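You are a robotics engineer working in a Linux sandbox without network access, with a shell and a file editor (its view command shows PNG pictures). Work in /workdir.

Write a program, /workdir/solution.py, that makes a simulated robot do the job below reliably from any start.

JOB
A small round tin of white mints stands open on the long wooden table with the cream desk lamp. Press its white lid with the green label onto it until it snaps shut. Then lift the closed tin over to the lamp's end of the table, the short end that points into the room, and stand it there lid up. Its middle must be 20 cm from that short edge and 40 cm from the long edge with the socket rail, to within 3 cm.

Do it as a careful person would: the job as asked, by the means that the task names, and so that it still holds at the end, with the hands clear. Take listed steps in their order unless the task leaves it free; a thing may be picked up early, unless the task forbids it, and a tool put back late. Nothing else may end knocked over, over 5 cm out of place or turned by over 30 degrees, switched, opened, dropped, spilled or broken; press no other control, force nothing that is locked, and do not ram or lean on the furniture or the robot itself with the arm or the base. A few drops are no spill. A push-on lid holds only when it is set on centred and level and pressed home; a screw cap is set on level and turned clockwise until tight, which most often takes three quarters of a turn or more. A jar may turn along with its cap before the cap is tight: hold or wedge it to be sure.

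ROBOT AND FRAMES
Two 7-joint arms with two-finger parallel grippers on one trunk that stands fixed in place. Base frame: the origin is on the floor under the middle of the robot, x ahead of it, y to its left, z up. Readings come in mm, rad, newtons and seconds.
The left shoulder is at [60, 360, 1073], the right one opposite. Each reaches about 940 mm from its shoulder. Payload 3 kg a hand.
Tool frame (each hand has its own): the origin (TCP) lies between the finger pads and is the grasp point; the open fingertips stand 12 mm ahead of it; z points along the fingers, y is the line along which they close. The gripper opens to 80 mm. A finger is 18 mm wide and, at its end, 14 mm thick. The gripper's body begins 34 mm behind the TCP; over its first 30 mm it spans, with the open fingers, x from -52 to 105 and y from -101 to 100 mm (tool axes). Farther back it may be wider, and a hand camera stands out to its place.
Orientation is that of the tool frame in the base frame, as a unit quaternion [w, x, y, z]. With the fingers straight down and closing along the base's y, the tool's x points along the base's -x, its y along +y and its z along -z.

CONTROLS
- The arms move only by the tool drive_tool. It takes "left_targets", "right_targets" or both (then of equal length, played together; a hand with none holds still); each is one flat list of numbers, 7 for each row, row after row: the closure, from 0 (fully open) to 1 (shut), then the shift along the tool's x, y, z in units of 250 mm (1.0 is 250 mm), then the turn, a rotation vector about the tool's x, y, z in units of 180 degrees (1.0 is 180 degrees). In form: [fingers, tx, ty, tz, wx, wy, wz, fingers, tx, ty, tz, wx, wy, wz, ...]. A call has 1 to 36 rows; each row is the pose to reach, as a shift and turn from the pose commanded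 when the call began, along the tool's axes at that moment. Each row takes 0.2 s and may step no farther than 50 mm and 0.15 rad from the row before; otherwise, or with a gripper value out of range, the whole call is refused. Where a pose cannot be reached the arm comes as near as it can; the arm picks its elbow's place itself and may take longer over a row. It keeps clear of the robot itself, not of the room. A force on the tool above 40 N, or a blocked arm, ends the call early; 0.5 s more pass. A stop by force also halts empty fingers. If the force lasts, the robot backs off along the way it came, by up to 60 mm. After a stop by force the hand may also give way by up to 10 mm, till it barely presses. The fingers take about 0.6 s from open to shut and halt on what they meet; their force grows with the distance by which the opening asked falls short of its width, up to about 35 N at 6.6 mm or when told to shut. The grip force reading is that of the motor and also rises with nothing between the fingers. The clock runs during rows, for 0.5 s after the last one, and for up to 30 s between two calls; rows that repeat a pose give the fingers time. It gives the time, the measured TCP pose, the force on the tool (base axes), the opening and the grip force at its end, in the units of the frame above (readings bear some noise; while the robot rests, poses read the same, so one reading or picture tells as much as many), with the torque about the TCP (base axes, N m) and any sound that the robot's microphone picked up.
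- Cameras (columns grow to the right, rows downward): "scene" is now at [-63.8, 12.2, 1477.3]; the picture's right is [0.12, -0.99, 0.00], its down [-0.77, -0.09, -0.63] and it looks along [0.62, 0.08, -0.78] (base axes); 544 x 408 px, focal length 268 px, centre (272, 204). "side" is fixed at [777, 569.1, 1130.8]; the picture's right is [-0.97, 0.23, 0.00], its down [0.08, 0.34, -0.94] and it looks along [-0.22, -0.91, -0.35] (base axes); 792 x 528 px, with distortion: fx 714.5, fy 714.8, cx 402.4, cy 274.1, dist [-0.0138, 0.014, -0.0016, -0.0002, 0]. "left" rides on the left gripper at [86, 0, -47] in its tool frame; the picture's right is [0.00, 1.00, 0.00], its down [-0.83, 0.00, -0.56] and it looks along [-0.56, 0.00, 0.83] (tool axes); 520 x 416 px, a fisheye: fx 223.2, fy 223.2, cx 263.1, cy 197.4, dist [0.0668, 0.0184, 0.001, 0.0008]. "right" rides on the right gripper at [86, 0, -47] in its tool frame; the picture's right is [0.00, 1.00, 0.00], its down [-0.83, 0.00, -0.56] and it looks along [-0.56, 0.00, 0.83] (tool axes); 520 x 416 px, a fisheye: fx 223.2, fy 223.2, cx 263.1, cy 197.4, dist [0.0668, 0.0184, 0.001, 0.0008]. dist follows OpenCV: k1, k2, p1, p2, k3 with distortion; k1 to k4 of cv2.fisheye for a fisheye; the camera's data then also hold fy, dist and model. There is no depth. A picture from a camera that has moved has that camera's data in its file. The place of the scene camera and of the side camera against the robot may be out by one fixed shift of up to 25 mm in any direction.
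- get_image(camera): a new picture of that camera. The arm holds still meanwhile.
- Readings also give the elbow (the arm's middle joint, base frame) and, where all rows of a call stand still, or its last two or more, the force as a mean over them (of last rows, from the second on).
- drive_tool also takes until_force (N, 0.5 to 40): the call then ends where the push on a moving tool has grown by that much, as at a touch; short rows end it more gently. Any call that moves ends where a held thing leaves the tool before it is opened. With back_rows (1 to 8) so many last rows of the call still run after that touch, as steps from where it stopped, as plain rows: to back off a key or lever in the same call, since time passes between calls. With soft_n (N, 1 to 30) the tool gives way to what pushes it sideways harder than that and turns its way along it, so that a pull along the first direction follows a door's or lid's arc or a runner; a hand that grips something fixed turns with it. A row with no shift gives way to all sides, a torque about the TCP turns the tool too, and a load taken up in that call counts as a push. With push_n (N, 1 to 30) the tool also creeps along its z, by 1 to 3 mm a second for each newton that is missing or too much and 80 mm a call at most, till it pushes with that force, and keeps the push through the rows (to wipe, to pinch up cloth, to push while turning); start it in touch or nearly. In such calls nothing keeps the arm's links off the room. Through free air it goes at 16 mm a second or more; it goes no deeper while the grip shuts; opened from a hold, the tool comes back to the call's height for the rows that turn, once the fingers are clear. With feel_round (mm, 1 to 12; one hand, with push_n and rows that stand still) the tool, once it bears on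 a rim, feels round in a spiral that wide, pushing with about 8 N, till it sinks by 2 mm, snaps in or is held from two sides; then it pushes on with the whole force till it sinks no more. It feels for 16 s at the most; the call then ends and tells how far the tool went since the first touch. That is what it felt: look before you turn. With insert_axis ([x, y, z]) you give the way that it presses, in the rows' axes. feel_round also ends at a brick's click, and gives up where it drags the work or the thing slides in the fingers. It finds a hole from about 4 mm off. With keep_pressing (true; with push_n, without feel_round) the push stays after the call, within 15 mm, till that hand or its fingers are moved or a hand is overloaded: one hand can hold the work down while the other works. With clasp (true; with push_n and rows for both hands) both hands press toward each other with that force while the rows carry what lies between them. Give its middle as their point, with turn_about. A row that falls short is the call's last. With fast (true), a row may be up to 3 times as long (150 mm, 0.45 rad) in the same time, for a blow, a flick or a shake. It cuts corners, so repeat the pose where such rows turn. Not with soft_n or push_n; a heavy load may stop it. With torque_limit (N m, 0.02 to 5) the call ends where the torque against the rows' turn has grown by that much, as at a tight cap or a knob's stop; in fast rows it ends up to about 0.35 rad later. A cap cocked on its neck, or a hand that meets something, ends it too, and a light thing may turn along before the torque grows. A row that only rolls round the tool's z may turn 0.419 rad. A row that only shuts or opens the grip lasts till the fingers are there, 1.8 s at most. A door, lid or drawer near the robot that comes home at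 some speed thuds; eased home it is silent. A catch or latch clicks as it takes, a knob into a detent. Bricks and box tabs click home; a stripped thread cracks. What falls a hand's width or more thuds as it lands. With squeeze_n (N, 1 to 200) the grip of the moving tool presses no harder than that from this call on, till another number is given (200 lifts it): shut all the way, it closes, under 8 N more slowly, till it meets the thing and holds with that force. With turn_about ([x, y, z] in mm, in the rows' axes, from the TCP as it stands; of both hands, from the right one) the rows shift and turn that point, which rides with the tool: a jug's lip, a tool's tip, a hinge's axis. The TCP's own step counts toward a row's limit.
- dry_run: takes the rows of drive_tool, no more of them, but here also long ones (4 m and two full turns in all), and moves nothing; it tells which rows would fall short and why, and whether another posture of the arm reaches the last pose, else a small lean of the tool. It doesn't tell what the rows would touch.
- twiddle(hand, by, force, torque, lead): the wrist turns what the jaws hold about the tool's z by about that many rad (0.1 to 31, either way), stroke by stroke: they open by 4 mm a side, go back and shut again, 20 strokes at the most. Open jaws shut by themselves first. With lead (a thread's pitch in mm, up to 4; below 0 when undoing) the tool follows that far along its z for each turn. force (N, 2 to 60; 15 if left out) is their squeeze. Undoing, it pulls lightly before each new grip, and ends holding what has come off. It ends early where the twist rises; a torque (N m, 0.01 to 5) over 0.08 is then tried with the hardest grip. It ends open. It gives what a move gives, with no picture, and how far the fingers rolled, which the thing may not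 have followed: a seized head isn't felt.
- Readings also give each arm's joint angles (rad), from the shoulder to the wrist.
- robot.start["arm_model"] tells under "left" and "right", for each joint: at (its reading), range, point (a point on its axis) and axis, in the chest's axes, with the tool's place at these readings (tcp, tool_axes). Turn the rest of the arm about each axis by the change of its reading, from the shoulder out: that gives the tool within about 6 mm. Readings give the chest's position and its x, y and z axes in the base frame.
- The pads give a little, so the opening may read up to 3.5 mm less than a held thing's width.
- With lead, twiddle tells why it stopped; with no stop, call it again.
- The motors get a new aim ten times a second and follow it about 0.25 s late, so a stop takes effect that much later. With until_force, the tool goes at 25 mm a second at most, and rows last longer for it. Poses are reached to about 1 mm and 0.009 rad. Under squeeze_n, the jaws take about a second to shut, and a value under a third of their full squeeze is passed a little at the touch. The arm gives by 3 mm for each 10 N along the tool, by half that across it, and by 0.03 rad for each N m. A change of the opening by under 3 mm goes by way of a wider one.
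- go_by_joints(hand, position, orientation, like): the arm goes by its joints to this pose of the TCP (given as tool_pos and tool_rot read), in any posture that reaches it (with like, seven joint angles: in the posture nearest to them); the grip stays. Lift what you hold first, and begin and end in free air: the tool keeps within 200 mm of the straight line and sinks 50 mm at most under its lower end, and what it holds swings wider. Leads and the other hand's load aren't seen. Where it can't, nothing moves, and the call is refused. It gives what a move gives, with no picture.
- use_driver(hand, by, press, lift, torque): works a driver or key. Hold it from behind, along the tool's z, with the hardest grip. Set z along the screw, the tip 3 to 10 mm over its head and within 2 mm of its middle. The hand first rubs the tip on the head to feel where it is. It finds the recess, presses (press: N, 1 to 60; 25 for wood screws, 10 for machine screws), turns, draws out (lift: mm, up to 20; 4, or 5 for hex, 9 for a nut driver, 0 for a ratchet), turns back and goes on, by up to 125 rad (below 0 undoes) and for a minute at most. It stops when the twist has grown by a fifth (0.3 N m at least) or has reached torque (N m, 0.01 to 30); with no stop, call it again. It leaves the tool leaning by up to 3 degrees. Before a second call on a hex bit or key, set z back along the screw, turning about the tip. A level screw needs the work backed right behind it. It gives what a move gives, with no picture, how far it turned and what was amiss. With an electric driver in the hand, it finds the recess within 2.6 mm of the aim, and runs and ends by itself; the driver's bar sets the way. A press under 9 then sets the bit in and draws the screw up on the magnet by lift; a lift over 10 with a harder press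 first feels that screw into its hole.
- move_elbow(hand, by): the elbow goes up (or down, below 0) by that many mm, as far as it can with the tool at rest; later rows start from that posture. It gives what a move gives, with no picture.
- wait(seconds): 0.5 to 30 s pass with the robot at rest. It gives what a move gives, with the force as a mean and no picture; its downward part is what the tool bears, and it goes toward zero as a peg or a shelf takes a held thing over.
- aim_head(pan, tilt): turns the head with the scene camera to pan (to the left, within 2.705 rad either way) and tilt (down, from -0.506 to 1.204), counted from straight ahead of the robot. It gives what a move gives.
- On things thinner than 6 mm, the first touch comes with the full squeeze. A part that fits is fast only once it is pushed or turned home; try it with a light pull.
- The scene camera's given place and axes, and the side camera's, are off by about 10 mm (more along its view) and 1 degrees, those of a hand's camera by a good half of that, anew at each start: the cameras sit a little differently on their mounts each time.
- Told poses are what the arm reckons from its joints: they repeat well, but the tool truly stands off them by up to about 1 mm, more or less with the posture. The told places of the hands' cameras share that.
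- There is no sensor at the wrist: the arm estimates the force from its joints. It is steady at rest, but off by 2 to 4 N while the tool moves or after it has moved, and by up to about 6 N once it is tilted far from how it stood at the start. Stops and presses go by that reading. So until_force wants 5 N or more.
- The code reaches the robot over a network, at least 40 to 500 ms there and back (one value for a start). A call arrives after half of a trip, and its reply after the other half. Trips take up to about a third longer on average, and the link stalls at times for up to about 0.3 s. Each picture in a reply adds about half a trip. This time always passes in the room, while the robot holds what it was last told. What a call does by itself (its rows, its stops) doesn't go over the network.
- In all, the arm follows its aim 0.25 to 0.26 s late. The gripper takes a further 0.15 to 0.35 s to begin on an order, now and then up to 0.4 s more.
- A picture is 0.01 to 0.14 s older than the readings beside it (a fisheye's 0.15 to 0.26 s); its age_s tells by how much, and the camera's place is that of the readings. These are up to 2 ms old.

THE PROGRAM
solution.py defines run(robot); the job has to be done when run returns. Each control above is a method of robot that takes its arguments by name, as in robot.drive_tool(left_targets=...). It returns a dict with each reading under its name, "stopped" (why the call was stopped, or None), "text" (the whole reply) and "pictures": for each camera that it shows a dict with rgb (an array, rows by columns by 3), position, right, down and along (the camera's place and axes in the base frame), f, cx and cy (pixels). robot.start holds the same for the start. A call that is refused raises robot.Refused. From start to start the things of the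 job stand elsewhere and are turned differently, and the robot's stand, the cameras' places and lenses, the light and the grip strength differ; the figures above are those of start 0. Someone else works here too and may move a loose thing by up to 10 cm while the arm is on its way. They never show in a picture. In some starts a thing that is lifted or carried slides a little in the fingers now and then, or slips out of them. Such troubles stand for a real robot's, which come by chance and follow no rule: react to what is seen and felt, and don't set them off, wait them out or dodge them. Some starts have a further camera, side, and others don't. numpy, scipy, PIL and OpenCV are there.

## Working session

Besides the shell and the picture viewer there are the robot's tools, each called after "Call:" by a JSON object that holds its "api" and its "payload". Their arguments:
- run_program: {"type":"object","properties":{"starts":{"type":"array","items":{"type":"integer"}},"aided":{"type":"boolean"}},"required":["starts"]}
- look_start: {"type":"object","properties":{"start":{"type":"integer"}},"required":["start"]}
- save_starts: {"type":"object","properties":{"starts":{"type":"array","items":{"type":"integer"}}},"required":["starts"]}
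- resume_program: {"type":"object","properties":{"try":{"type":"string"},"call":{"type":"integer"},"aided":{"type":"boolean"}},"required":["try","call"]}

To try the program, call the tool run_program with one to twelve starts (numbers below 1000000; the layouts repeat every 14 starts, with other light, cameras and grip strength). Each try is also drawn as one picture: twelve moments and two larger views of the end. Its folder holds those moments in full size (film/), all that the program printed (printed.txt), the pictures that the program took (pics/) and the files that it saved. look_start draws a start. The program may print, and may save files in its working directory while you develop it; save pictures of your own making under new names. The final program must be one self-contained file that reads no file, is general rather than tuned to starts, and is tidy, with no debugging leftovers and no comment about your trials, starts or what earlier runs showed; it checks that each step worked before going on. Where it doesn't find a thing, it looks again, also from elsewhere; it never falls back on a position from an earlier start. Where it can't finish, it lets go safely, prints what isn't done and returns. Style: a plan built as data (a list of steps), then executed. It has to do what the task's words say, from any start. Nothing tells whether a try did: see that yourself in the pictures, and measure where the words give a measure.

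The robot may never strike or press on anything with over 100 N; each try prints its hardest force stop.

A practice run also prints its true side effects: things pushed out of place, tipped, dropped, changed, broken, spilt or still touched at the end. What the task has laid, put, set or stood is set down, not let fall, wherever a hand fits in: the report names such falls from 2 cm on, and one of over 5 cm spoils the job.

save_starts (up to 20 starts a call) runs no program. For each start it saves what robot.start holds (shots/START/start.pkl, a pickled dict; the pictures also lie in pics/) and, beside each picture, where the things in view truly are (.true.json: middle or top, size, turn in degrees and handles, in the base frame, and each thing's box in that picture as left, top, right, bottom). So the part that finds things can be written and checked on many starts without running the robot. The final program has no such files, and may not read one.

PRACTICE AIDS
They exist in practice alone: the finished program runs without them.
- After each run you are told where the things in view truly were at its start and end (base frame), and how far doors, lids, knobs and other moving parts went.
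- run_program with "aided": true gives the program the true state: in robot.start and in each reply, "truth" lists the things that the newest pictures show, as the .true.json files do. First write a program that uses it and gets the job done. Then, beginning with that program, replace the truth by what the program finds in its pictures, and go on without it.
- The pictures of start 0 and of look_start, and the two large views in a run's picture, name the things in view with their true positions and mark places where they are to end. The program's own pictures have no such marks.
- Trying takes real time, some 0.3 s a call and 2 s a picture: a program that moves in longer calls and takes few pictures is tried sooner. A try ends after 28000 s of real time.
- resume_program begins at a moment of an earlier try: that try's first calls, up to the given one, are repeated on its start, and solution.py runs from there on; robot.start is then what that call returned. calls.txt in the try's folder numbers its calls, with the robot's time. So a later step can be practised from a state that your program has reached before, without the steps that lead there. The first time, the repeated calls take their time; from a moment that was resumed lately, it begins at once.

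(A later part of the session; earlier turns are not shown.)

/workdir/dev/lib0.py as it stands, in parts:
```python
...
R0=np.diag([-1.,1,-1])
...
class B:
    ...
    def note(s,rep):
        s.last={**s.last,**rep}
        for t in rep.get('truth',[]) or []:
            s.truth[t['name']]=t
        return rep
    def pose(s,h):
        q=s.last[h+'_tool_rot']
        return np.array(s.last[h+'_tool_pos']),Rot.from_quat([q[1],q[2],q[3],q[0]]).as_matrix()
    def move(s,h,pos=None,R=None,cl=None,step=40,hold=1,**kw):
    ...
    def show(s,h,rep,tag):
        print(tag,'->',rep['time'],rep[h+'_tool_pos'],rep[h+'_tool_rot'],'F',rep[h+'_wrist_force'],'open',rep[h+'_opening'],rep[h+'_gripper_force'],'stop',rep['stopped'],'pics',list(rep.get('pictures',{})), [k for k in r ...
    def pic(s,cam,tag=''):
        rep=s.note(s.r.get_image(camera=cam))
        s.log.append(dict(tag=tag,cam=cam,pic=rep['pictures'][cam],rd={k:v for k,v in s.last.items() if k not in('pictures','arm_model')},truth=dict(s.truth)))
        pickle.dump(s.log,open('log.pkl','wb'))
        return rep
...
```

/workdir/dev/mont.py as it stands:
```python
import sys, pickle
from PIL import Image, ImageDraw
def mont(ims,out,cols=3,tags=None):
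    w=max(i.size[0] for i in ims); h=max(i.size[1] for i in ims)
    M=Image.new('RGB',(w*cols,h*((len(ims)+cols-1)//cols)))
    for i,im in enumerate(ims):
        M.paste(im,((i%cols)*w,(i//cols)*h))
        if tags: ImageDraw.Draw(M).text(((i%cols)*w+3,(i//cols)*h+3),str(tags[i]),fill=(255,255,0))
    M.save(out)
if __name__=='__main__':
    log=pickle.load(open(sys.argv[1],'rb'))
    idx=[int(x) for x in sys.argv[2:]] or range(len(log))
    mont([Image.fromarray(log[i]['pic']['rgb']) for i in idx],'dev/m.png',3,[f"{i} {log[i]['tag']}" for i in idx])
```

View /workdir/dev/m2.png

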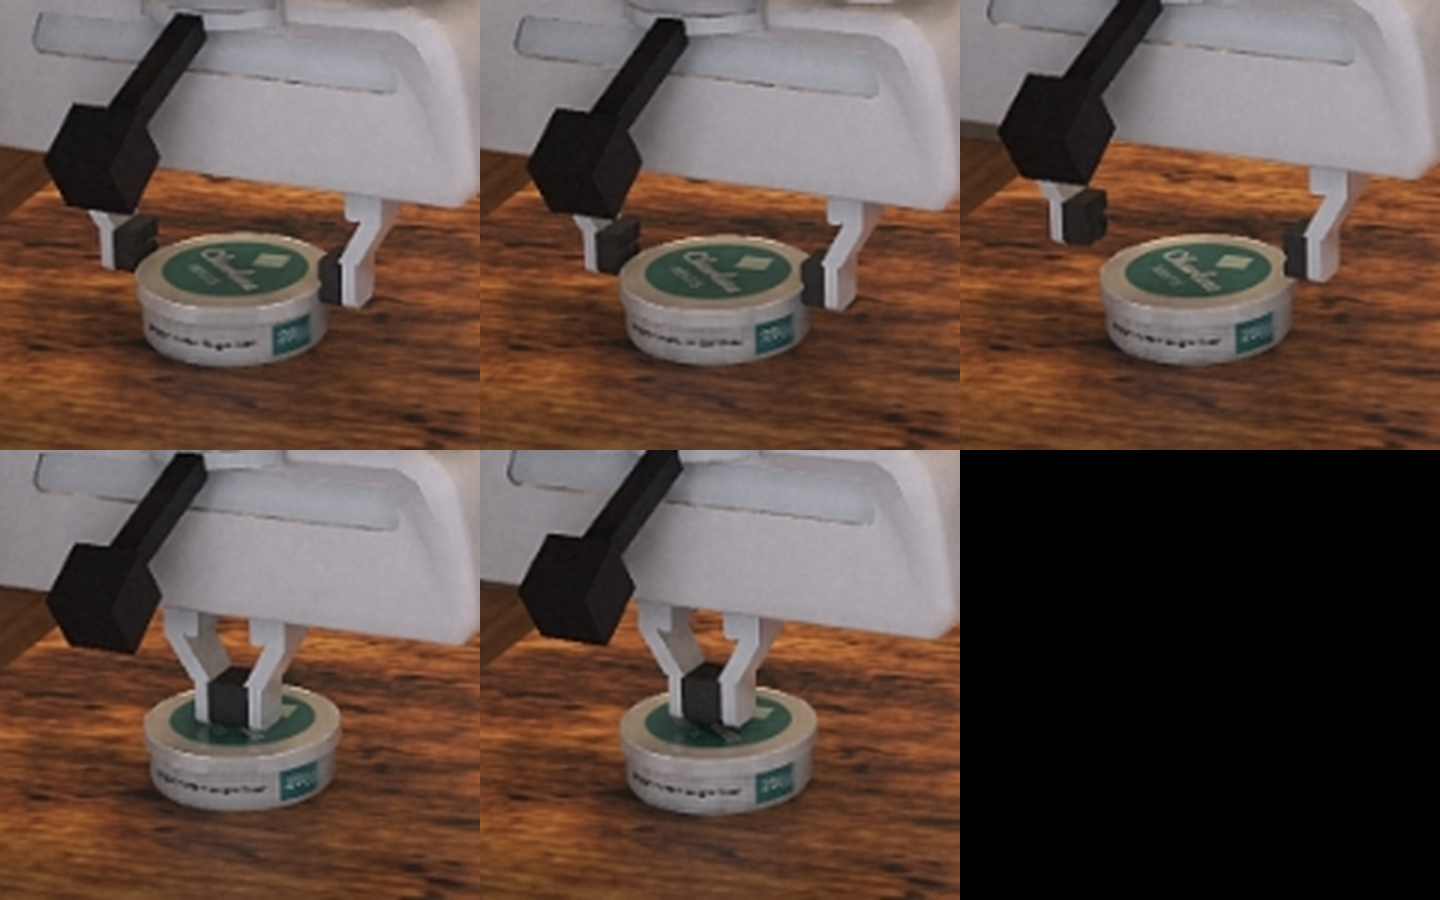

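```bash
cd /workdir; cat dev/lib0.py > solution.py; cat >> solution.py <<'E'
def run(robot):
    b=B(robot); h='right'; b.cl[h]=1
    p,R=b.pose(h)
    def tr(rep):
        b.pic('side'); print('     ',[ (v['centre'],v['tilt'],v['foot_top_z']) for k,v in b.truth.items() if 'tin' in k], rep.get('heard'))
    for off in [(1,0),(2,0),(3,0),(4,0),(-2,0),(-3,0),(0,2),(0,3),(0,-2),(0,-3)]:
        T=np.array(b.truth['mint tin']['centre'])
        o=R@np.array([off[0],off[1],0])
        print('OFF',off,o)
        for k in range(2): b.move(h,[T[0]+o[0],T[1]+o[1],788],R)
        rep=b.note(robot.drive_tool(right_targets=sum([[1,0,0,2*i/250,0,0,0] for i in range(1,8)],[]),until_force=6)); b.show(h,rep,'touch'); tr(rep)
        rep=b.note(robot.drive_tool(right_targets=[1,0,0,2/250,0,0,0]*3)); b.show(h,rep,'push'); tr(rep)
        rep=b.note(robot.drive_tool(right_targets=[1,0,0,-10/250,0,0,0]*3))
    T=np.array(b.truth['mint tin']['centre'])
    o=R@np.array([3,2,0])
    for k in range(2): b.move(h,[T[0]+o[0],T[1]+o[1],788],R)
    rep=b.note(robot.drive_tool(right_targets=sum([[1,0,0,2*i/250,0,0,0] for i in range(1,8)],[]),until_force=6)); b.show(h,rep,'touch'); tr(rep)
    rep=b.note(robot.drive_tool(right_targets=[1,0,0,0,0,0,0]*5,push_n=20,feel_round=5)); b.show(h,rep,'feel'); tr(rep); print(rep['text'].split('head pan')[1])
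E
```

```text
(no output)
```

Call:
{"api": "resume_program", "payload": {"try": "002_start1", "call": 32, "aided": true}}

```text
start 1: the program ran to its end; ended at 114 s after 76 calls; force stops 0; side effects: mint tin/cap is still touched; picture: runs/004_start1/film.png
truly, at the start (base frame, mm): mint tin middle [516.0, -1.0, 760.0], turned -31.0 degrees; work wing top [1117.0, -198.0, 750.0], turned -135.0 degrees; mint tin lid middle [813.0, -247.0, 753.0], turned -135.0 degrees; mint middle [525.0, 13.0, 757.0], turned -31.0 degrees; mint middle [501.0, 7.0, 757.0], turned -31.0 degrees; desk lamp middle [905.0, 297.0, 946.0], turned -45.0 degrees; mint middle [531.0, -10.0, 757.0], turned -31.0 degrees; mint middle [509.0, -17.0, 757.0], turned -31.0 degrees; lamp switch middle [908.0, 300.0, 774.0], turned to -12.0 degrees (shut -12.0, open 12.0); session card middle [898.0, 120.0, 751.0], turned -43.0 degrees; music disc middle [969.0, -71.0, 757.0], turned -36.0 degrees; disc tray middle [969.0, -71.0, 755.0], turned -36.0 degrees
truly, at the end (base frame, mm): mint tin middle [512.0, 0.0, 760.0], turned -33.0 degrees; work wing top [1117.0, -198.0, 750.0], turned -135.0 degrees; mint tin lid middle [507.0, -2.0, 771.0], turned -114.0 degrees; session card middle [898.0, 120.0, 751.0], turned -43.0 degrees
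truly, parts that move: lamp switch turns from -12 (shut) to 12 (open) degrees: -12 at the start, -12 to -12 on the way, -12 at the end
787.5] [-0.002, -0.33, 0.944, 0.002] F [2.3, 0.8, -0.6] open 72.8 26.7 stop None pics [] []
touch -> 84.0 [517.8, -2.1, 782.3] [-0.001, -0.33, 0.944, 0.004] F [0.2, 0.7, 1.9] open 72.8 27.2 stop stopped in row 6 (right hand): the force on the tool changed by as much as was asked; the commanded pose now lies on the row's line, as far along as the tool got pics [] []
      [([516.0, 0.0, 760.0], 0, [750.0, 770.0]), ([517.0, -2.0, 773.0], 0, [769.0, 777.0])] None
push -> 85.2 [517.9, -2.3, 782.1] [-0.002, -0.331, 0.944, 0.003] F [0.7, 0.8, 4.9] open 72.8 27.2 stop None pics [] []
      [([516.0, -1.0, 760.0], 1, [750.0, 770.0]), ([517.0, -3.0, 772.0], 0, [769.0, 776.0])] None
OFF (0, -3) [ 1.86461993 -2.35014444 -0.00369229]
move [516.9  -3.4 788. ] {} -> 87.5 [516.9, -3.6, 788.3] [0.003, -0.33, 0.944, 0.002] F [0.5, 1.0, 0.1] open 72.8 27.9 stop None pics [] []
move [516.9  -3.4 788. ] {} -> 88.4 [517.0, -3.3, 788.3] [0.001, -0.331, 0.944, -0.001] F [0.5, 1.2, 1.3] open 72.8 27.2 stop None pics [] []
touch -> 90.0 [517.1, -3.0, 782.8] [0.001, -0.331, 0.944, 0.0] F [0.9, 0.0, -0.1] open 72.8 27.4 stop stopped in row 5 (right hand): the force on the tool changed by as much as was asked; the commanded pose now lies on the row's line, as far along as the tool got pics [] []
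      [([516.0, -1.0, 760.0], 0, [750.0, 770.0]), ([517.0, -3.0, 773.0], 0, [769.0, 777.0])] None
push -> 91.3 [517.3, -2.7, 782.5] [0.002, -0.33, 0.944, 0.001] F [0.8, -0.1, 4.0] open 72.8 27.3 stop None pics [] []
      [([516.0, -1.0, 760.0], 0, [750.0, 770.0]), ([517.0, -3.0, 773.0], 0, [769.0, 776.0])] None
move [512.4  -1.3 788. ] {} -> 93.5 [512.8, -1.1, 788.2] [0.003, -0.326, 0.945, 0.002] F [1.6, -0.5, 1.0] open 72.8 27.3 stop None pics [] []
move [512.4  -1.3 788. ] {} -> 94.5 [513.0, -1.2, 788.1] [-0.001, -0.331, 0.944, 0.004] F [0.3, 0.6, 0.1] open 72.8 27.7 stop None pics [] []
touch -> 96.4 [513.1, -0.4, 781.4] [0.003, -0.33, 0.944, 0.002] F [0.7, 0.7, 1.4] open 72.8 26.9 stop stopped in row 7 (right hand): the force on the tool changed by as much as was asked; the commanded pose now lies on the row's line, as far along as the tool got pics [] []
      [([516.0, 0.0, 760.0], 1, [750.0, 771.0]), ([513.0, -1.0, 772.0], 3, [765.0, 778.0])] None
feel -> 113.7 [507.3, -1.7, 780.6] [0.005, -0.329, 0.944, 0.002] F [2.0, -1.8, 7.0] open 72.8 27.5 stop None pics [] []
      [([512.0, 0.0, 760.0], 0, [750.0, 769.0]), ([507.0, -2.0, 771.0], 5, [763.0, 779.0])] None
, tilt: [-0.182, 0.815]
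```

```bash
cd /workdir; sed 's/stopped in row \([0-9]*\) (right hand): the force.*got/TOUCH \1/; s/pics \[\] \[\]//' runs/004_start1/printed.txt | cut -c1-250
```

```text
OFF (1, 0) [-0.78338148 -0.62153597 -0.00254758]
move [515.2  -1.6 788. ] {} -> 31.4 [514.5, -2.2, 788.1] [0.001, -0.329, 0.944, 0.001] F [0.4, -0.3, -0.4] open 74.2 31.6 stop None 
move [515.2  -1.6 788. ] {} -> 32.3 [515.9, -1.0, 787.9] [0.001, -0.329, 0.944, 0.001] F [0.5, 0.0, 0.0] open 74.2 31.8 stop None 
touch -> 34.3 [515.6, -0.7, 779.8] [0.001, -0.329, 0.944, 0.001] F [0.0, 0.9, 1.0] open 74.2 30.7 stop TOUCH 7 
      [([515.0, -1.0, 760.0], 0, [750.0, 770.0]), ([516.0, -1.0, 770.0], 0, [767.0, 774.0])] None
push -> 35.5 [515.9, -0.5, 779.6] [0.001, -0.329, 0.944, 0.001] F [0.5, 0.3, 3.9] open 74.2 30.4 stop None 
      [([515.0, -1.0, 760.0], 0, [750.0, 769.0]), ([516.0, -1.0, 770.0], 0, [766.0, 774.0])] None
OFF (2, 0) [-1.56676296 -1.24307195 -0.00509516]
move [513.4  -3.2 788. ] {} -> 37.7 [513.1, -2.9, 788.4] [0.001, -0.329, 0.944, 0.001] F [0.7, 0.0, -0.3] open 74.2 30.8 stop None 
move [513.4  -3.2 788. ] {} -> 38.7 [514.2, -3.2, 788.3] [0.001, -0.328, 0.945, 0.001] F [1.4, 1.1, 0.0] open 74.2 31.2 stop None 
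touch -> 40.5 [514.5, -2.7, 781.3] [0.003, -0.329, 0.944, 0.004] F [1.5, -0.7, 1.0] open 74.2 31.3 stop TOUCH 6 
      [([516.0, -1.0, 760.0], 0, [750.0, 770.0]), ([514.0, -3.0, 771.0], 2, [766.0, 777.0])] None
push -> 41.7 [514.2, -3.3, 781.1] [0.004, -0.329, 0.944, 0.004] F [0.7, 0.5, 4.6] open 74.2 31.1 stop None 
      [([516.0, -2.0, 760.0], 0, [750.0, 769.0]), ([514.0, -4.0, 771.0], 3, [765.0, 777.0])] None
OFF (3, 0) [-2.35014444 -1.86460792 -0.00764275]
move [512.6  -3.9 788. ] {} -> 43.9 [512.8, -3.4, 788.7] [0.0, -0.329, 0.944, -0.001] F [0.6, 1.0, -0.7] open 74.2 30.8 stop None 
move [512.6  -3.9 788. ] {} -> 44.9 [512.6, -4.4, 787.6] [0.0, -0.329, 0.944, -0.001] F [0.7, 0.9, -0.7] open 74.2 30.7 stop None 
touch -> 46.7 [512.8, -3.9, 781.3] [0.003, -0.329, 0.944, 0.001] F [0.5, -0.1, -0.6] open 74.2 30.3 stop TOUCH 6 
      [([516.0, -2.0, 760.0], 0, [750.0, 770.0]), ([513.0, -4.0, 772.0], 4, [765.0, 779.0])] None
push -> 47.9 [513.3, -3.6, 780.8] [0.003, -0.329, 0.944, 0.002] F [0.1, -0.7, 2.6] open 74.2 30.7 stop None 
      [([516.0, -1.0, 760.0], 0, [750.0, 770.0]), ([513.0, -4.0, 771.0], 4, [764.0, 778.0])] None
OFF (4, 0) [-3.13352592 -2.4861439  -0.01019033]
move [512.9  -4.5 788. ] {} -> 50.1 [513.1, -4.3, 788.2] [0.003, -0.329, 0.944, 0.0] F [1.1, 0.9, 0.4] open 74.2 30.9 stop None 
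move [512.9  -4.5 788. ] {} -> 51.1 [513.2, -4.5, 788.0] [-0.001, -0.329, 0.944, 0.002] F [0.8, 1.1, -0.2] open 74.2 31.4 stop None 
touch -> 53.0 [513.5, -3.9, 780.9] [0.001, -0.33, 0.944, 0.004] F [0.0, -0.1, 0.6] open 74.2 31.0 stop TOUCH 7 
      [([516.0, -1.0, 760.0], 0, [750.0, 770.0]), ([513.0, -4.0, 771.0], 4, [764.0, 778.0])] None
push -> 54.3 [513.3, -3.8, 780.8] [0.0, -0.33, 0.944, 0.002] F [-0.4, -0.1, 3.3] open 74.2 31.1 stop None 
      [([516.0, -1.0, 760.0], 0, [750.0, 770.0]), ([513.0, -4.0, 771.0], 4, [764.0, 778.0])] None
OFF (-2, 0) [1.56676296 1.24307195 0.00509516]
move [517.6  -0.8 788. ] {} -> 56.5 [517.3, -0.8, 788.4] [0.001, -0.325, 0.946, 0.004] F [0.4, -0.9, -0.7] open 74.2 31.1 stop None 
move [517.6  -0.8 788. ] {} -> 57.4 [517.2, -0.6, 788.5] [0.003, -0.33, 0.944, -0.002] F [0.7, 0.2, -0.4] open 74.2 30.8 stop None 
touch -> 59.3 [517.4, -0.7, 780.7] [0.003, -0.329, 0.944, -0.002] F [0.8, -0.7, 0.4] open 74.2 31.2 stop TOUCH 6 
      [([517.0, -1.0, 760.0], 0, [750.0, 769.0]), ([517.0, -1.0, 771.0], 1, [767.0, 775.0])] None
push -> 60.5 [517.9, -0.5, 780.2] [0.003, -0.33, 0.944, -0.002] F [1.1, -1.0, 2.8] open 74.2 30.7 stop None 
      [([517.0, -1.0, 760.0], 0, [750.0, 770.0]), ([518.0, -1.0, 770.0], 1, [766.0, 774.0])] None
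OFF (-3, 0) [2.35014444 1.86460792 0.00764275]
move [519.4   0.9 788. ] {} -> 62.7 [519.7, 0.6, 787.8] [-0.001, -0.329, 0.944, 0.0] F [1.4, 0.3, 0.3] open 74.2 30.9 stop None 
move [519.4   0.9 788. ] {} -> 63.7 [519.9, 1.6, 787.9] [0.001, -0.329, 0.944, 0.004] F [1.1, 0.1, -0.5] open 74.2 31.3 stop None 
touch -> 65.5 [519.9, 2.0, 782.2] [0.002, -0.33, 0.944, 0.002] F [1.6, 1.1, -0.1] open 73.1 27.5 stop TOUCH 6 
      [([518.0, -1.0, 760.0], 1, [750.0, 771.0]), ([520.0, 2.0, 772.0], 4, [765.0, 780.0])] None
push -> 66.8 [519.6, 1.6, 781.8] [0.003, -0.33, 0.944, 0.0] F [1.1, 0.5, 3.8] open 72.8 27.3 stop None 
      [([517.0, -2.0, 760.0], 1, [749.0, 771.0]), ([520.0, 1.0, 772.0], 4, [765.0, 779.0])] None
OFF (0, 2) [-1.24307995  1.56676296  0.00246153]
move [ 5.148e+02 -4.000e-01  7.880e+02] {} -> 69.0 [514.8, -0.2, 788.3] [0.002, -0.33, 0.944, 0.002] F [1.6, 1.2, -0.6] open 72.8 27.8 stop None 
move [ 5.148e+02 -4.000e-01  7.880e+02] {} -> 70.0 [514.8, -0.3, 787.5] [0.002, -0.33, 0.944, 0.002] F [1.8, 1.0, -1.2] open 72.8 27.5 stop None 
touch -> 71.7 [515.2, -0.4, 782.4] [0.001, -0.33, 0.944, 0.002] F [0.8, 1.7, 0.2] open 72.8 27.2 stop TOUCH 6 
      [([515.0, -1.0, 760.0], 0, [750.0, 769.0]), ([515.0, -1.0, 773.0], 1, [768.0, 777.0])] None
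push -> 73.0 [515.3, -0.3, 780.4] [0.0, -0.33, 0.944, 0.002] F [1.5, 0.4, 0.7] open 72.8 27.1 stop None 
      [([515.0, -1.0, 760.0], 0, [750.0, 769.0]), ([515.0, -1.0, 771.0], 1, [767.0, 775.0])] None
OFF (0, 3) [-1.86461993  2.35014444  0.00369229]
move [513.1   1.4 788. ] {} -> 75.2 [512.9, 1.0, 788.6] [0.0, -0.33, 0.944, 0.002] F [0.9, 0.2, 0.1] open 72.8 27.1 stop None 
move [513.1   1.4 788. ] {} -> 76.1 [513.0, 1.2, 787.6] [0.0, -0.33, 0.944, 0.002] F [0.3, 0.1, -0.6] open 72.8 27.1 stop None 
touch -> 77.8 [513.3, 1.5, 782.4] [0.002, -0.33, 0.944, 0.0] F [0.4, 0.9, 0.1] open 72.8 27.2 stop TOUCH 6 
      [([515.0, -1.0, 760.0], 0, [750.0, 770.0]), ([513.0, 1.0, 773.0], 0, [769.0, 776.0])] None
push -> 79.0 [513.6, 1.6, 782.1] [0.003, -0.33, 0.944, -0.002] F [-0.5, 0.5, 2.5] open 72.8 27.6 stop None 
      [([516.0, -1.0, 760.0], 0, [750.0, 770.0]), ([514.0, 1.0, 773.0], 0, [769.0, 776.0])] None
OFF (0, -2) [ 1.24307995 -1.56676296 -0.00246153]
move [517.2  -2.6 788. ] {} -> 81.3 [517.5, -2.7, 788.7] [0.003, -0.325, 0.946, 0.0] F [1.2, 0.9, -0.2] open 72.8 27.5 stop None 
move [517.2  -2.6 788. ] {} -> 82.2 [517.5, -2.8, 787.5] [-0.002, -0.33, 0.944, 0.002] F [2.3, 0.8, -0.6] open 72.8 26.7 stop None 
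touch -> 84.0 [517.8, -2.1, 782.3] [-0.001, -0.33, 0.944, 0.004] F [0.2, 0.7, 1.9] open 72.8 27.2 stop TOUCH 6 
      [([516.0, 0.0, 760.0], 0, [750.0, 770.0]), ([517.0, -2.0, 773.0], 0, [769.0, 777.0])] None
push -> 85.2 [517.9, -2.3, 782.1] [-0.002, -0.331, 0.944, 0.003] F [0.7, 0.8, 4.9] open 72.8 27.2 stop None 
      [([516.0, -1.0, 760.0], 1, [750.0, 770.0]), ([517.0, -3.0, 772.0], 0, [769.0, 776.0])] None
OFF (0, -3) [ 1.86461993 -2.35014444 -0.00369229]
move [516.9  -3.4 788. ] {} -> 87.5 [516.9, -3.6, 788.3] [0.003, -0.33, 0.944, 0.002] F [0.5, 1.0, 0.1] open 72.8 27.9 stop None 
move [516.9  -3.4 788. ] {} -> 88.4 [517.0, -3.3, 788.3] [0.001, -0.331, 0.944, -0.001] F [0.5, 1.2, 1.3] open 72.8 27.2 stop None 
touch -> 90.0 [517.1, -3.0, 782.8] [0.001, -0.331, 0.944, 0.0] F [0.9, 0.0, -0.1] open 72.8 27.4 stop TOUCH 5 
      [([516.0, -1.0, 760.0], 0, [750.0, 770.0]), ([517.0, -3.0, 773.0], 0, [769.0, 777.0])] None
push -> 91.3 [517.3, -2.7, 782.5] [0.002, -0.33, 0.944, 0.001] F [0.8, -0.1, 4.0] open 72.8 27.3 stop None 
      [([516.0, -1.0, 760.0], 0, [750.0, 770.0]), ([517.0, -3.0, 773.0], 0, [769.0, 776.0])] None
move [512.4  -1.3 788. ] {} -> 93.5 [512.8, -1.1, 788.2] [0.003, -0.326, 0.945, 0.002] F [1.6, -0.5, 1.0] open 72.8 27.3 stop None 
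move [512.4  -1.3 788. ] {} -> 94.5 [513.0, -1.2, 788.1] [-0.001, -0.331, 0.944, 0.004] F [0.3, 0.6, 0.1] open 72.8 27.7 stop None 
touch -> 96.4 [513.1, -0.4, 781.4] [0.003, -0.33, 0.944, 0.002] F [0.7, 0.7, 1.4] open 72.8 26.9 stop TOUCH 7 
      [([516.0, 0.0, 760.0], 1, [750.0, 771.0]), ([513.0, -1.0, 772.0], 3, [765.0, 778.0])] None
feel -> 113.7 [507.3, -1.7, 780.6] [0.005, -0.329, 0.944, 0.002] F [2.0, -1.8, 7.0] open 72.8 27.5 stop None 
      [([512.0, 0.0, 760.0], 0, [750.0, 769.0]), ([507.0, -2.0, 771.0], 5, [763.0, 779.0])] None
, tilt: [-0.182, 0.815]
```

```bash
cd /workdir; cat > dev/vis0.py <<'E'
import numpy as np, cv2
from scipy.spatial.transform import Rotation as Rot
from scipy.optimize import least_squares
class View:
    def __init__(s,pic,fix=None):
        s.rgb=np.asarray(pic['rgb']); s.f=np.array([pic['f'],pic.get('fy',pic['f'])]); s.c=np.array([pic['cx'],pic['cy']])
        s.k=np.array(pic['dist']) if pic.get('model')=='fisheye' else None
        s.p0=np.array(pic['position'],float)
        u,_,vt=np.linalg.svd(np.column_stack([pic['right'],pic['down'],pic['along']])); s.R0=u@vt
        s.set(np.zeros(6) if fix is None else fix)
    def set(s,fix):
        s.R=s.R0@Rot.from_rotvec(fix[:3]).as_matrix(); s.p=s.p0+s.R0@fix[3:6]; return s
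    def project(s,P):
        q=(np.asarray(P,float)-s.p)@s.R
        if s.k is None: return q[...,:2]/np.maximum(q[...,2:],1e-6)*s.f+s.c
        r=np.maximum(np.hypot(q[...,0],q[...,1]),1e-9); t=np.arctan2(r,q[...,2]); t2=t*t
        td=t*(1+t2*(s.k[0]+t2*(s.k[1]+t2*(s.k[2]+t2*s.k[3]))))
        return q[...,:2]*(td/r)[...,None]*s.f+s.c
    def local(s,uv):
        m=(np.asarray(uv,float)-s.c)/s.f
        if s.k is None: return np.concatenate([m,np.ones_like(m[...,:1])],-1)
        td=np.maximum(np.linalg.norm(m,axis=-1),1e-9); t=td.copy()
        for _ in range(12):
            t2=t*t; t=td/(1+t2*(s.k[0]+t2*(s.k[1]+t2*(s.k[2]+t2*s.k[3]))))
        return np.concatenate([m*(np.sin(t)/td)[...,None],np.cos(t)[...,None]],-1)
    def hit(s,loc,z):
        d=loc@s.R.T
        return s.p+d*((z-s.p[2])/d[...,2])[...,None]
    def usable(s,uv):
        u,v=uv[...,0],uv[...,1]; h,w=s.rgb.shape[:2]
        ok=(u>2)&(v>2)&(u<w-3)&(v<h-3)
        if s.k is not None: ok&=(np.hypot(u-s.c[0],v-s.c[1])<255)&(v<240)
        return ok
    def ortho(s,x0,y0,nx,ny,res,z):
        X,Y=np.meshgrid(x0+res*np.arange(nx),y0+res*np.arange(ny))
        uv=s.project(np.stack([X,Y,np.full_like(X,z)],-1)).astype(np.float32)
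        return cv2.remap(s.rgb,uv[...,0],uv[...,1],cv2.INTER_LINEAR),s.usable(uv)
def grain(im,ok):
    g=np.log(im[...,0].astype(np.float32)+im[...,1]+20)
    return cv2.GaussianBlur(g,(0,0),0.8)-cv2.GaussianBlur(g,(0,0),5)
def matches(views,z,centre,search,half=220,res=1.0,P=16):
    n=int(2*half/res); x0,y0=centre[0]-half,centre[1]-half
    ims=[]
    for v in views:
        im,ok=v.ortho(x0,y0,n,n,res,z)
        X,Y=np.meshgrid(x0+res*np.arange(n),y0+res*np.arange(n))
        ok&=np.hypot(X-v.p[0],Y-v.p[1])<1.3*(v.p[2]-z)
        ims.append((grain(im,ok),cv2.erode(ok.astype(np.uint8),np.ones((2*P+1,2*P+1)))>0))
    out=[]
    for i in range(len(views)):
        for j in range(i+1,len(views)):
            a,b=[],[]
            for y in range(P+search,n-P-search,22):
                for x in range(P+search,n-P-search,22):
                    if not(ims[i][1][y,x] and ims[j][1][y,x]): continue
                    c=cv2.matchTemplate(ims[j][0][y-P-search:y+P+search+1,x-P-search:x+P+search+1],ims[i][0][y-P:y+P+1,x-P:x+P+1],cv2.TM_CCOEFF_NORMED)
                    _,m,_,(u,w)=cv2.minMaxLoc(c)
                    if m<0.6 or min(u,w)==0 or max(u,w)==2*search: continue
                    q=c[w-1:w+2,u-1:u+2]
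                    g=np.array([q[1,2]-q[1,0],q[2,1]-q[0,1]])/2
                    xy=(q[2,2]+q[0,0]-q[0,2]-q[2,0])/4
                    H=np.array([[q[1,2]+q[1,0]-2*m,xy],[xy,q[2,1]+q[0,1]-2*m]])
                    if np.linalg.det(H)<1e-6: continue
                    d=-np.linalg.solve(H,g)
                    if np.abs(d).max()>1.5: continue
                    a.append([x0+res*x,y0+res*y,z]); b.append([x0+res*(x+u-search+d[0]),y0+res*(y+w-search+d[1]),z])
            if a: out.append((i,j,views[i].local(views[i].project(np.array(a))),views[j].local(views[j].project(np.array(b)))))
    return out
def calibrate(views,z,centre,verbose=False):
    x=np.r_[np.zeros(6),z]
    for search,scale in ((26,2.0),(6,0.5),(3,0.3)):
        for v in views: v.set(x)
        M=matches(views,x[6],centre,search)
        def resid(x,raw=False):
            for v in views: v.set(x)
            r=[(views[i].hit(a,x[6])-views[j].hit(b,x[6]))[:,:2] for i,j,a,b in M]
            if raw: return r
            return np.r_[np.concatenate(r).ravel(),x[:3]/0.02*scale,x[3:6]/10*scale]
        for sc in (scale*4,scale):
            x=least_squares(resid,x,loss='cauchy',f_scale=sc,x_scale=[.005]*3+[1]*4).x
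        r=resid(x,True)
        if verbose:
            e=np.linalg.norm(np.concatenate(r),axis=1)
            print(np.round(np.degrees(x[:3]),2),np.round(x[3:],2),len(e),np.round(np.median(e),2),(e<1).mean())
    if verbose:
        for (i,j,a,b),q in zip(M,r): print(i,j,len(q),np.round(np.median(q,0),2),end=' | ')
        print()
    return x
E
cat > dev/t1.py <<'E'
import sys,pickle,time; sys.path.insert(0,'dev')
from vis0 import *; from mont import *
log=pickle.load(open('runs/002_start1/log.pkl','rb'))
V=[View(l['pic']) for l in log if l['tag']=='cal']
t=time.time(); x=calibrate(V,750,(660,-140),True); print(time.time()-t)
for sub in ([0,1,2],[1,2,3],[1,2,4],[0,3,4]):
    print(sub); xx=calibrate([V[i] for i in sub],750,(660,-140)); print(np.round(np.degrees(xx[:3]),2),np.round(xx[3:],2))
ims=[]
for v in V:
    im,ok=v.set(x).ortho(400,-420,520,520,1.0,x[6]); im[~ok]//=3; ims.append(Image.fromarray(im[::-1]))
mont(ims,'dev/m.png')
pickle.dump(x,open('dev/x1.pkl','wb'))
E
python3 dev/t1.py
```

```text
[-0.12  0.32 -0.3 ] [  2.38   4.56  -5.81 752.54] 530 0.32 0.9735849056603774
[-0.14  0.34 -0.29] [  2.31   4.5   -5.73 752.53] 584 0.27 0.964041095890411
[-0.16  0.37 -0.29] [  2.2    4.46  -5.71 752.55] 590 0.25 0.9627118644067797
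0 1 116 [-0.07  0.06] | 0 2 96 [0.08 0.11] | 0 3 73 [-0.   -0.21] | 0 4 64 [-0.13 -0.16] | 1 2 63 [ 0.07 -0.02] | 1 3 59 [ 0.03 -0.28] | 1 4 46 [-0.03 -0.19] | 2 3 43 [-0.14 -0.22] | 2 4 30 [ 0.05 -0.25] | 
0.7170126438140869
[0, 1, 2]
[-0.11  0.18 -0.19] [  2.87  -2.35   3.33 739.91]
[1, 2, 3]
[-0.21  0.43 -0.54] [  2.09   3.9   -5.84 751.6 ]
[1, 2, 4]
[-0.22  0.14 -0.15] [  3.13   6.43  -6.32 757.06]
[0, 3, 4]
[-0.39  0.37 -0.4 ] [-156.17    4.6    -6.32  751.94]
```

View /workdir/dev/m.png

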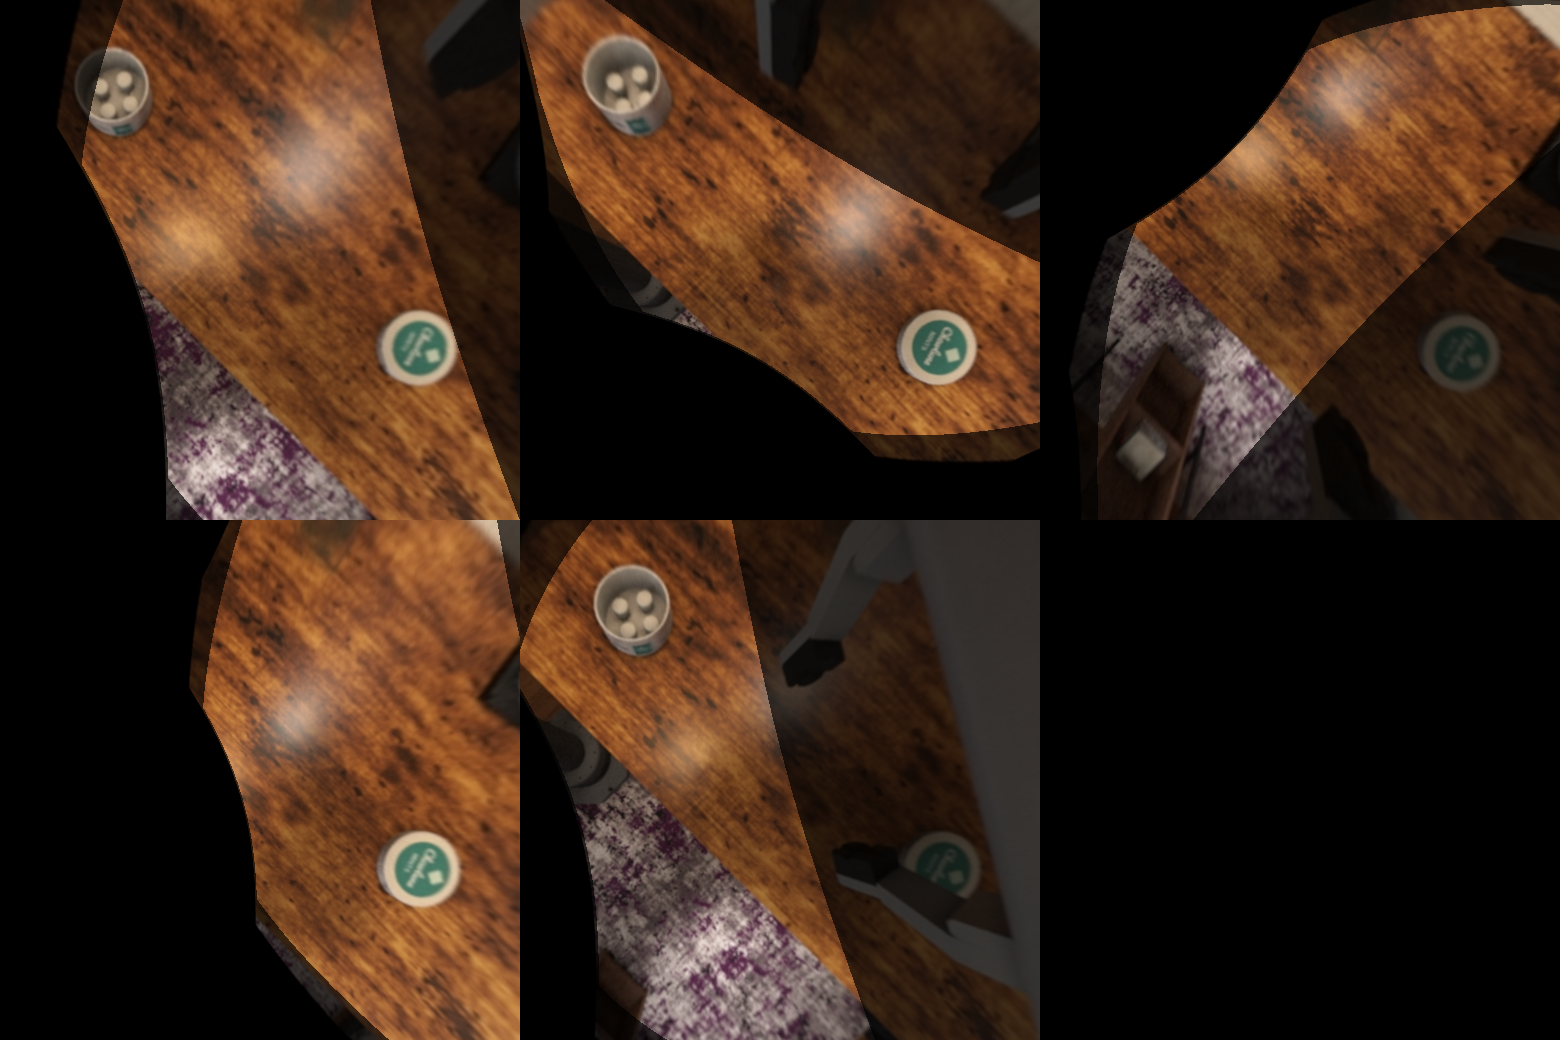

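```bash
cd /workdir; python3 - <<'E'
import pickle,sys
sys.path.insert(0,'dev')
from mont import *
log=pickle.load(open('runs/002_start1/log.pkl','rb'))
ims=[Image.fromarray(log[i]['pic']['rgb'][y:y+200,x:x+260]).resize((780,600),Image.BICUBIC) for i,x,y in ((7,130,130),(13,170,60),(14,130,130),(15,130,130))]
mont(ims,'dev/m2.png',2)
E
```

```text
(no output)
```

View /workdir/dev/m2.png

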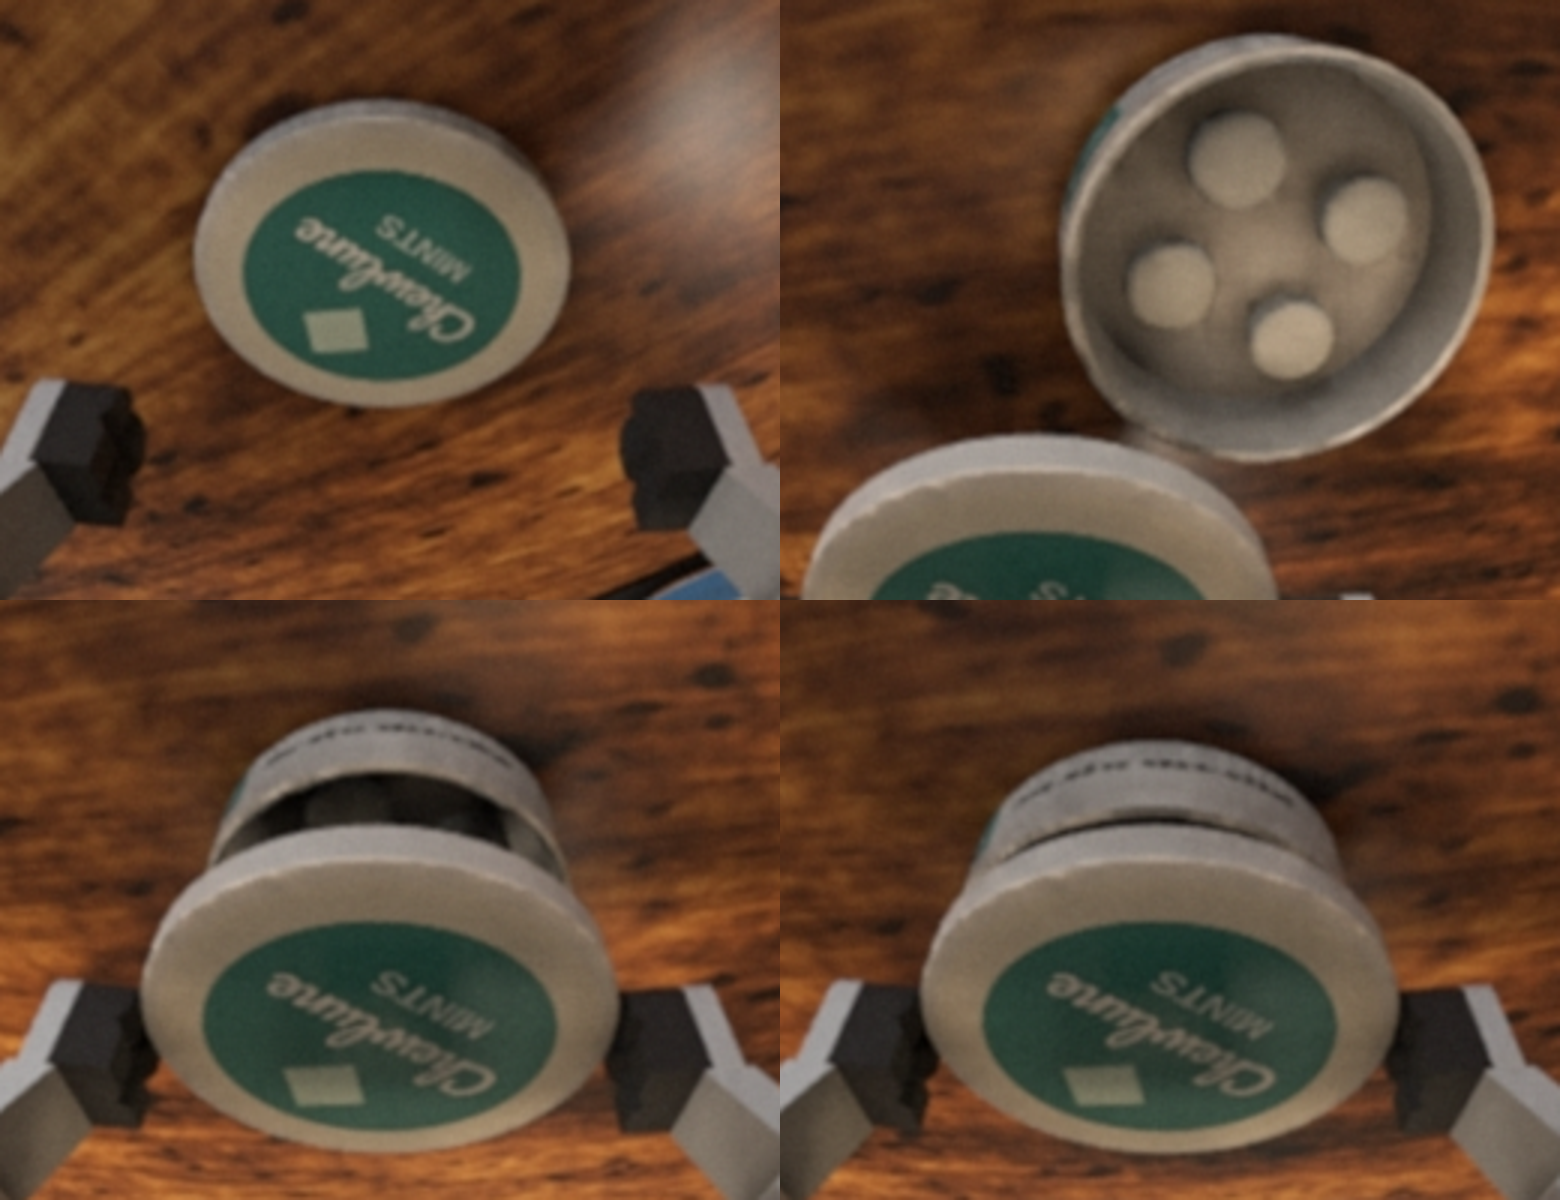

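```bash
cd /workdir; cat > dev/lib1.py <<'E'
import numpy as np, pickle, time
from scipy.spatial.transform import Rotation as Rot
SH={'left':np.array([60.,360,1073]),'right':np.array([60.,-360,1073])}
R0=np.diag([-1.,1,-1])
def ori(head,lean=0.):
    return Rot.from_euler('z',head,degrees=True).as_matrix()@Rot.from_euler('y',-lean,degrees=True).as_matrix()@R0
class B:
    def __init__(s,robot):
        s.r=robot; s.last=robot.start; s.cl={'left':0.,'right':0.}; s.log=[]; s.truth={}; s.note(robot.start)
        s.cmd={h:s.pose(h) for h in SH}
    def note(s,rep):
        s.last={**s.last,**rep}
        for t in rep.get('truth',[]) or []:
            s.truth[t['name']]=t
        return rep
    def pose(s,h):
        q=s.last[h+'_tool_rot']
        return np.array(s.last[h+'_tool_pos']),Rot.from_quat([q[1],q[2],q[3],q[0]]).as_matrix()
    def move(s,h,pos=None,R=None,cl=None,step=40,hold=1,**kw):
        p,Q=s.cmd[h]
        pos=p if pos is None else np.array(pos,float); R=Q if R is None else R
        if cl is not None: s.cl[h]=cl
        d=Q.T@(pos-p); w=Rot.from_matrix(Q.T@R).as_rotvec()
        n=max(1,int(np.ceil(max(np.linalg.norm(d)/step,np.linalg.norm(w)/0.14))))
        rows=[]
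        for i in list(range(1,n+1))+[n]*hold:
            rows+= [s.cl[h],*(d*i/n/250),*(w*i/n/np.pi)]
        rep=s.note(s.r.drive_tool(**{h+'_targets':[float(x) for x in rows]},**kw))
        if rep['stopped']:
            t=np.clip((s.pose(h)[0]-p)@(pos-p)/max((pos-p)@(pos-p),1e-9),0,1)
            s.cmd[h]=(p+t*(pos-p),Q@Rot.from_rotvec(w*t).as_matrix())
        else: s.cmd[h]=(pos,R)
        s.show(h,rep,'move %s %s'%(np.round(pos,1),kw))
        return rep
    def show(s,h,rep,tag):
        p,Q=s.pose(h)
        print(h[0],tag,'->',rep['time'],rep[h+'_tool_pos'],'err',np.round(p-s.cmd[h][0],1),np.round(Rot.from_matrix(Q@s.cmd[h][1].T).as_rotvec(degrees=True),2),'F',rep[h+'_wrist_force'],'open',rep[h+'_opening'],(rep['stopped'] or '')[:70],rep.get('heard',''))
    def pic(s,cam,tag=''):
        rep=s.note(s.r.get_image(camera=cam))
        s.log.append(dict(tag=tag,cam=cam,pic=rep['pictures'][cam],rd={k:v for k,v in s.last.items() if k not in('pictures','arm_model')},truth=dict(s.truth)))
        return rep
    def save(s): pickle.dump(s.log,open('log.pkl','wb'))
def head(h,p): 
    d=np.array(p[:2])-SH[h][:2]; return np.degrees(np.arctan2(d[1],d[0]))
def lean_for(h,p,z=763):
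    r=np.linalg.norm(np.array(p[:2])-SH[h][:2])
    for a in np.arange(0,30.1,1):
        s,c=np.sin(np.radians(a)),np.cos(np.radians(a))
        if np.hypot(r-207*s-88*c,1073-z-207*c+88*s)<712: return a
    return 30
E
cat dev/lib1.py > solution.py; cat >> solution.py <<'E'
def run(robot):
    b=B(robot)
    try: go(b,robot)
    finally: b.save()
def go(b,robot):
    b.move('right',[480,-400,1000],ori(0))
    h='left'
    for (p,hd,ln) in [([600,100,1010],0,0),([680,200,1000],45,10),([680,80,880],25,0),([660,-20,880],-75,0),([700,20,890],-25,20),([620,60,860],-25,-15)]:
        b.move(h,p,ori(hd,ln)); b.pic(h,'calL')
    b.move(h,[480,400,1000],ori(0))
    b.pic('scene','scene')
    h='right'
    for (p,hd,ln) in [([620,-130,1010],15,0),([700,-50,880],75,0),([700,-150,880],-30,0),([720,-90,890],20,20),([640,-110,860],20,-15)]:
        b.move(h,p,ori(hd,ln)); b.pic(h,'calR')
    for name in ('mint tin','mint tin lid'):
        P=np.array(b.truth[name]['centre']); print(name,P)
    L=np.array(b.truth['mint tin lid']['centre']); T=np.array(b.truth['mint tin']['centre'])
    ln=max(lean_for(h,L),lean_for(h,T)); print('lean',ln)
    for z in (860,815):
        b.move(h,[T[0],T[1],z],ori(head(h,T),ln)); b.pic(h,'tin')
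        T=np.array(b.truth['mint tin']['centre'])
    b.move(h,[T[0],T[1],850])
    for z in (850,800,785):
        b.move(h,[L[0],L[1],z],ori(head(h,L),ln)); b.pic(h,'lid')
        L=np.array(b.truth['mint tin lid']['centre'])
    b.move(h,[L[0],L[1],780])
    b.show(h,b.note(robot.wait(seconds=1)),'wait')
    rep=b.move(h,[L[0],L[1],755],step=3,hold=0,until_force=6); b.pic(h,'touch')
    b.move(h,b.cmd[h][0]+[0,0,1.0])
    b.move(h,cl=1,hold=3); b.pic(h,'grip'); z0=b.cmd[h][0][2]
    b.move(h,[L[0],L[1],z0+40],step=15); b.pic(h,'lifted')
    for dz in (45,30):
        b.move(h,[T[0],T[1],z0+dz],ori(head(h,T),ln),step=30); b.pic(h,'over')
        T=np.array(b.truth['mint tin']['centre'])
    b.move(h,[T[0],T[1],z0+24]); b.pic(h,'over')
    for d in ([.5,0,0],[.5,0,0],[-.5,0,0],[-.5,0,0],[0,.5,0],[0,-.5,0]): b.move(h,b.cmd[h][0]+d)
    b.show(h,b.note(robot.wait(seconds=1)),'wait')
    b.move(h,[T[0],T[1],z0+8],step=2,hold=0,until_force=6); b.pic(h,'seated'); print('z0',z0)
    b.move(h,b.cmd[h][0]+[0,0,-16],step=2,hold=0,until_force=20); b.pic(h,'pressed')
    b.move(h,b.pose(h)[0],cl=0,hold=3); b.move(h,b.cmd[h][0]+[0,0,40]); b.pic(h,'closed')
    print([(v['centre'],v['tilt'],v['foot_top_z']) for k,v in b.truth.items() if 'tin' in k])
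E
```

```text
(no output)
```

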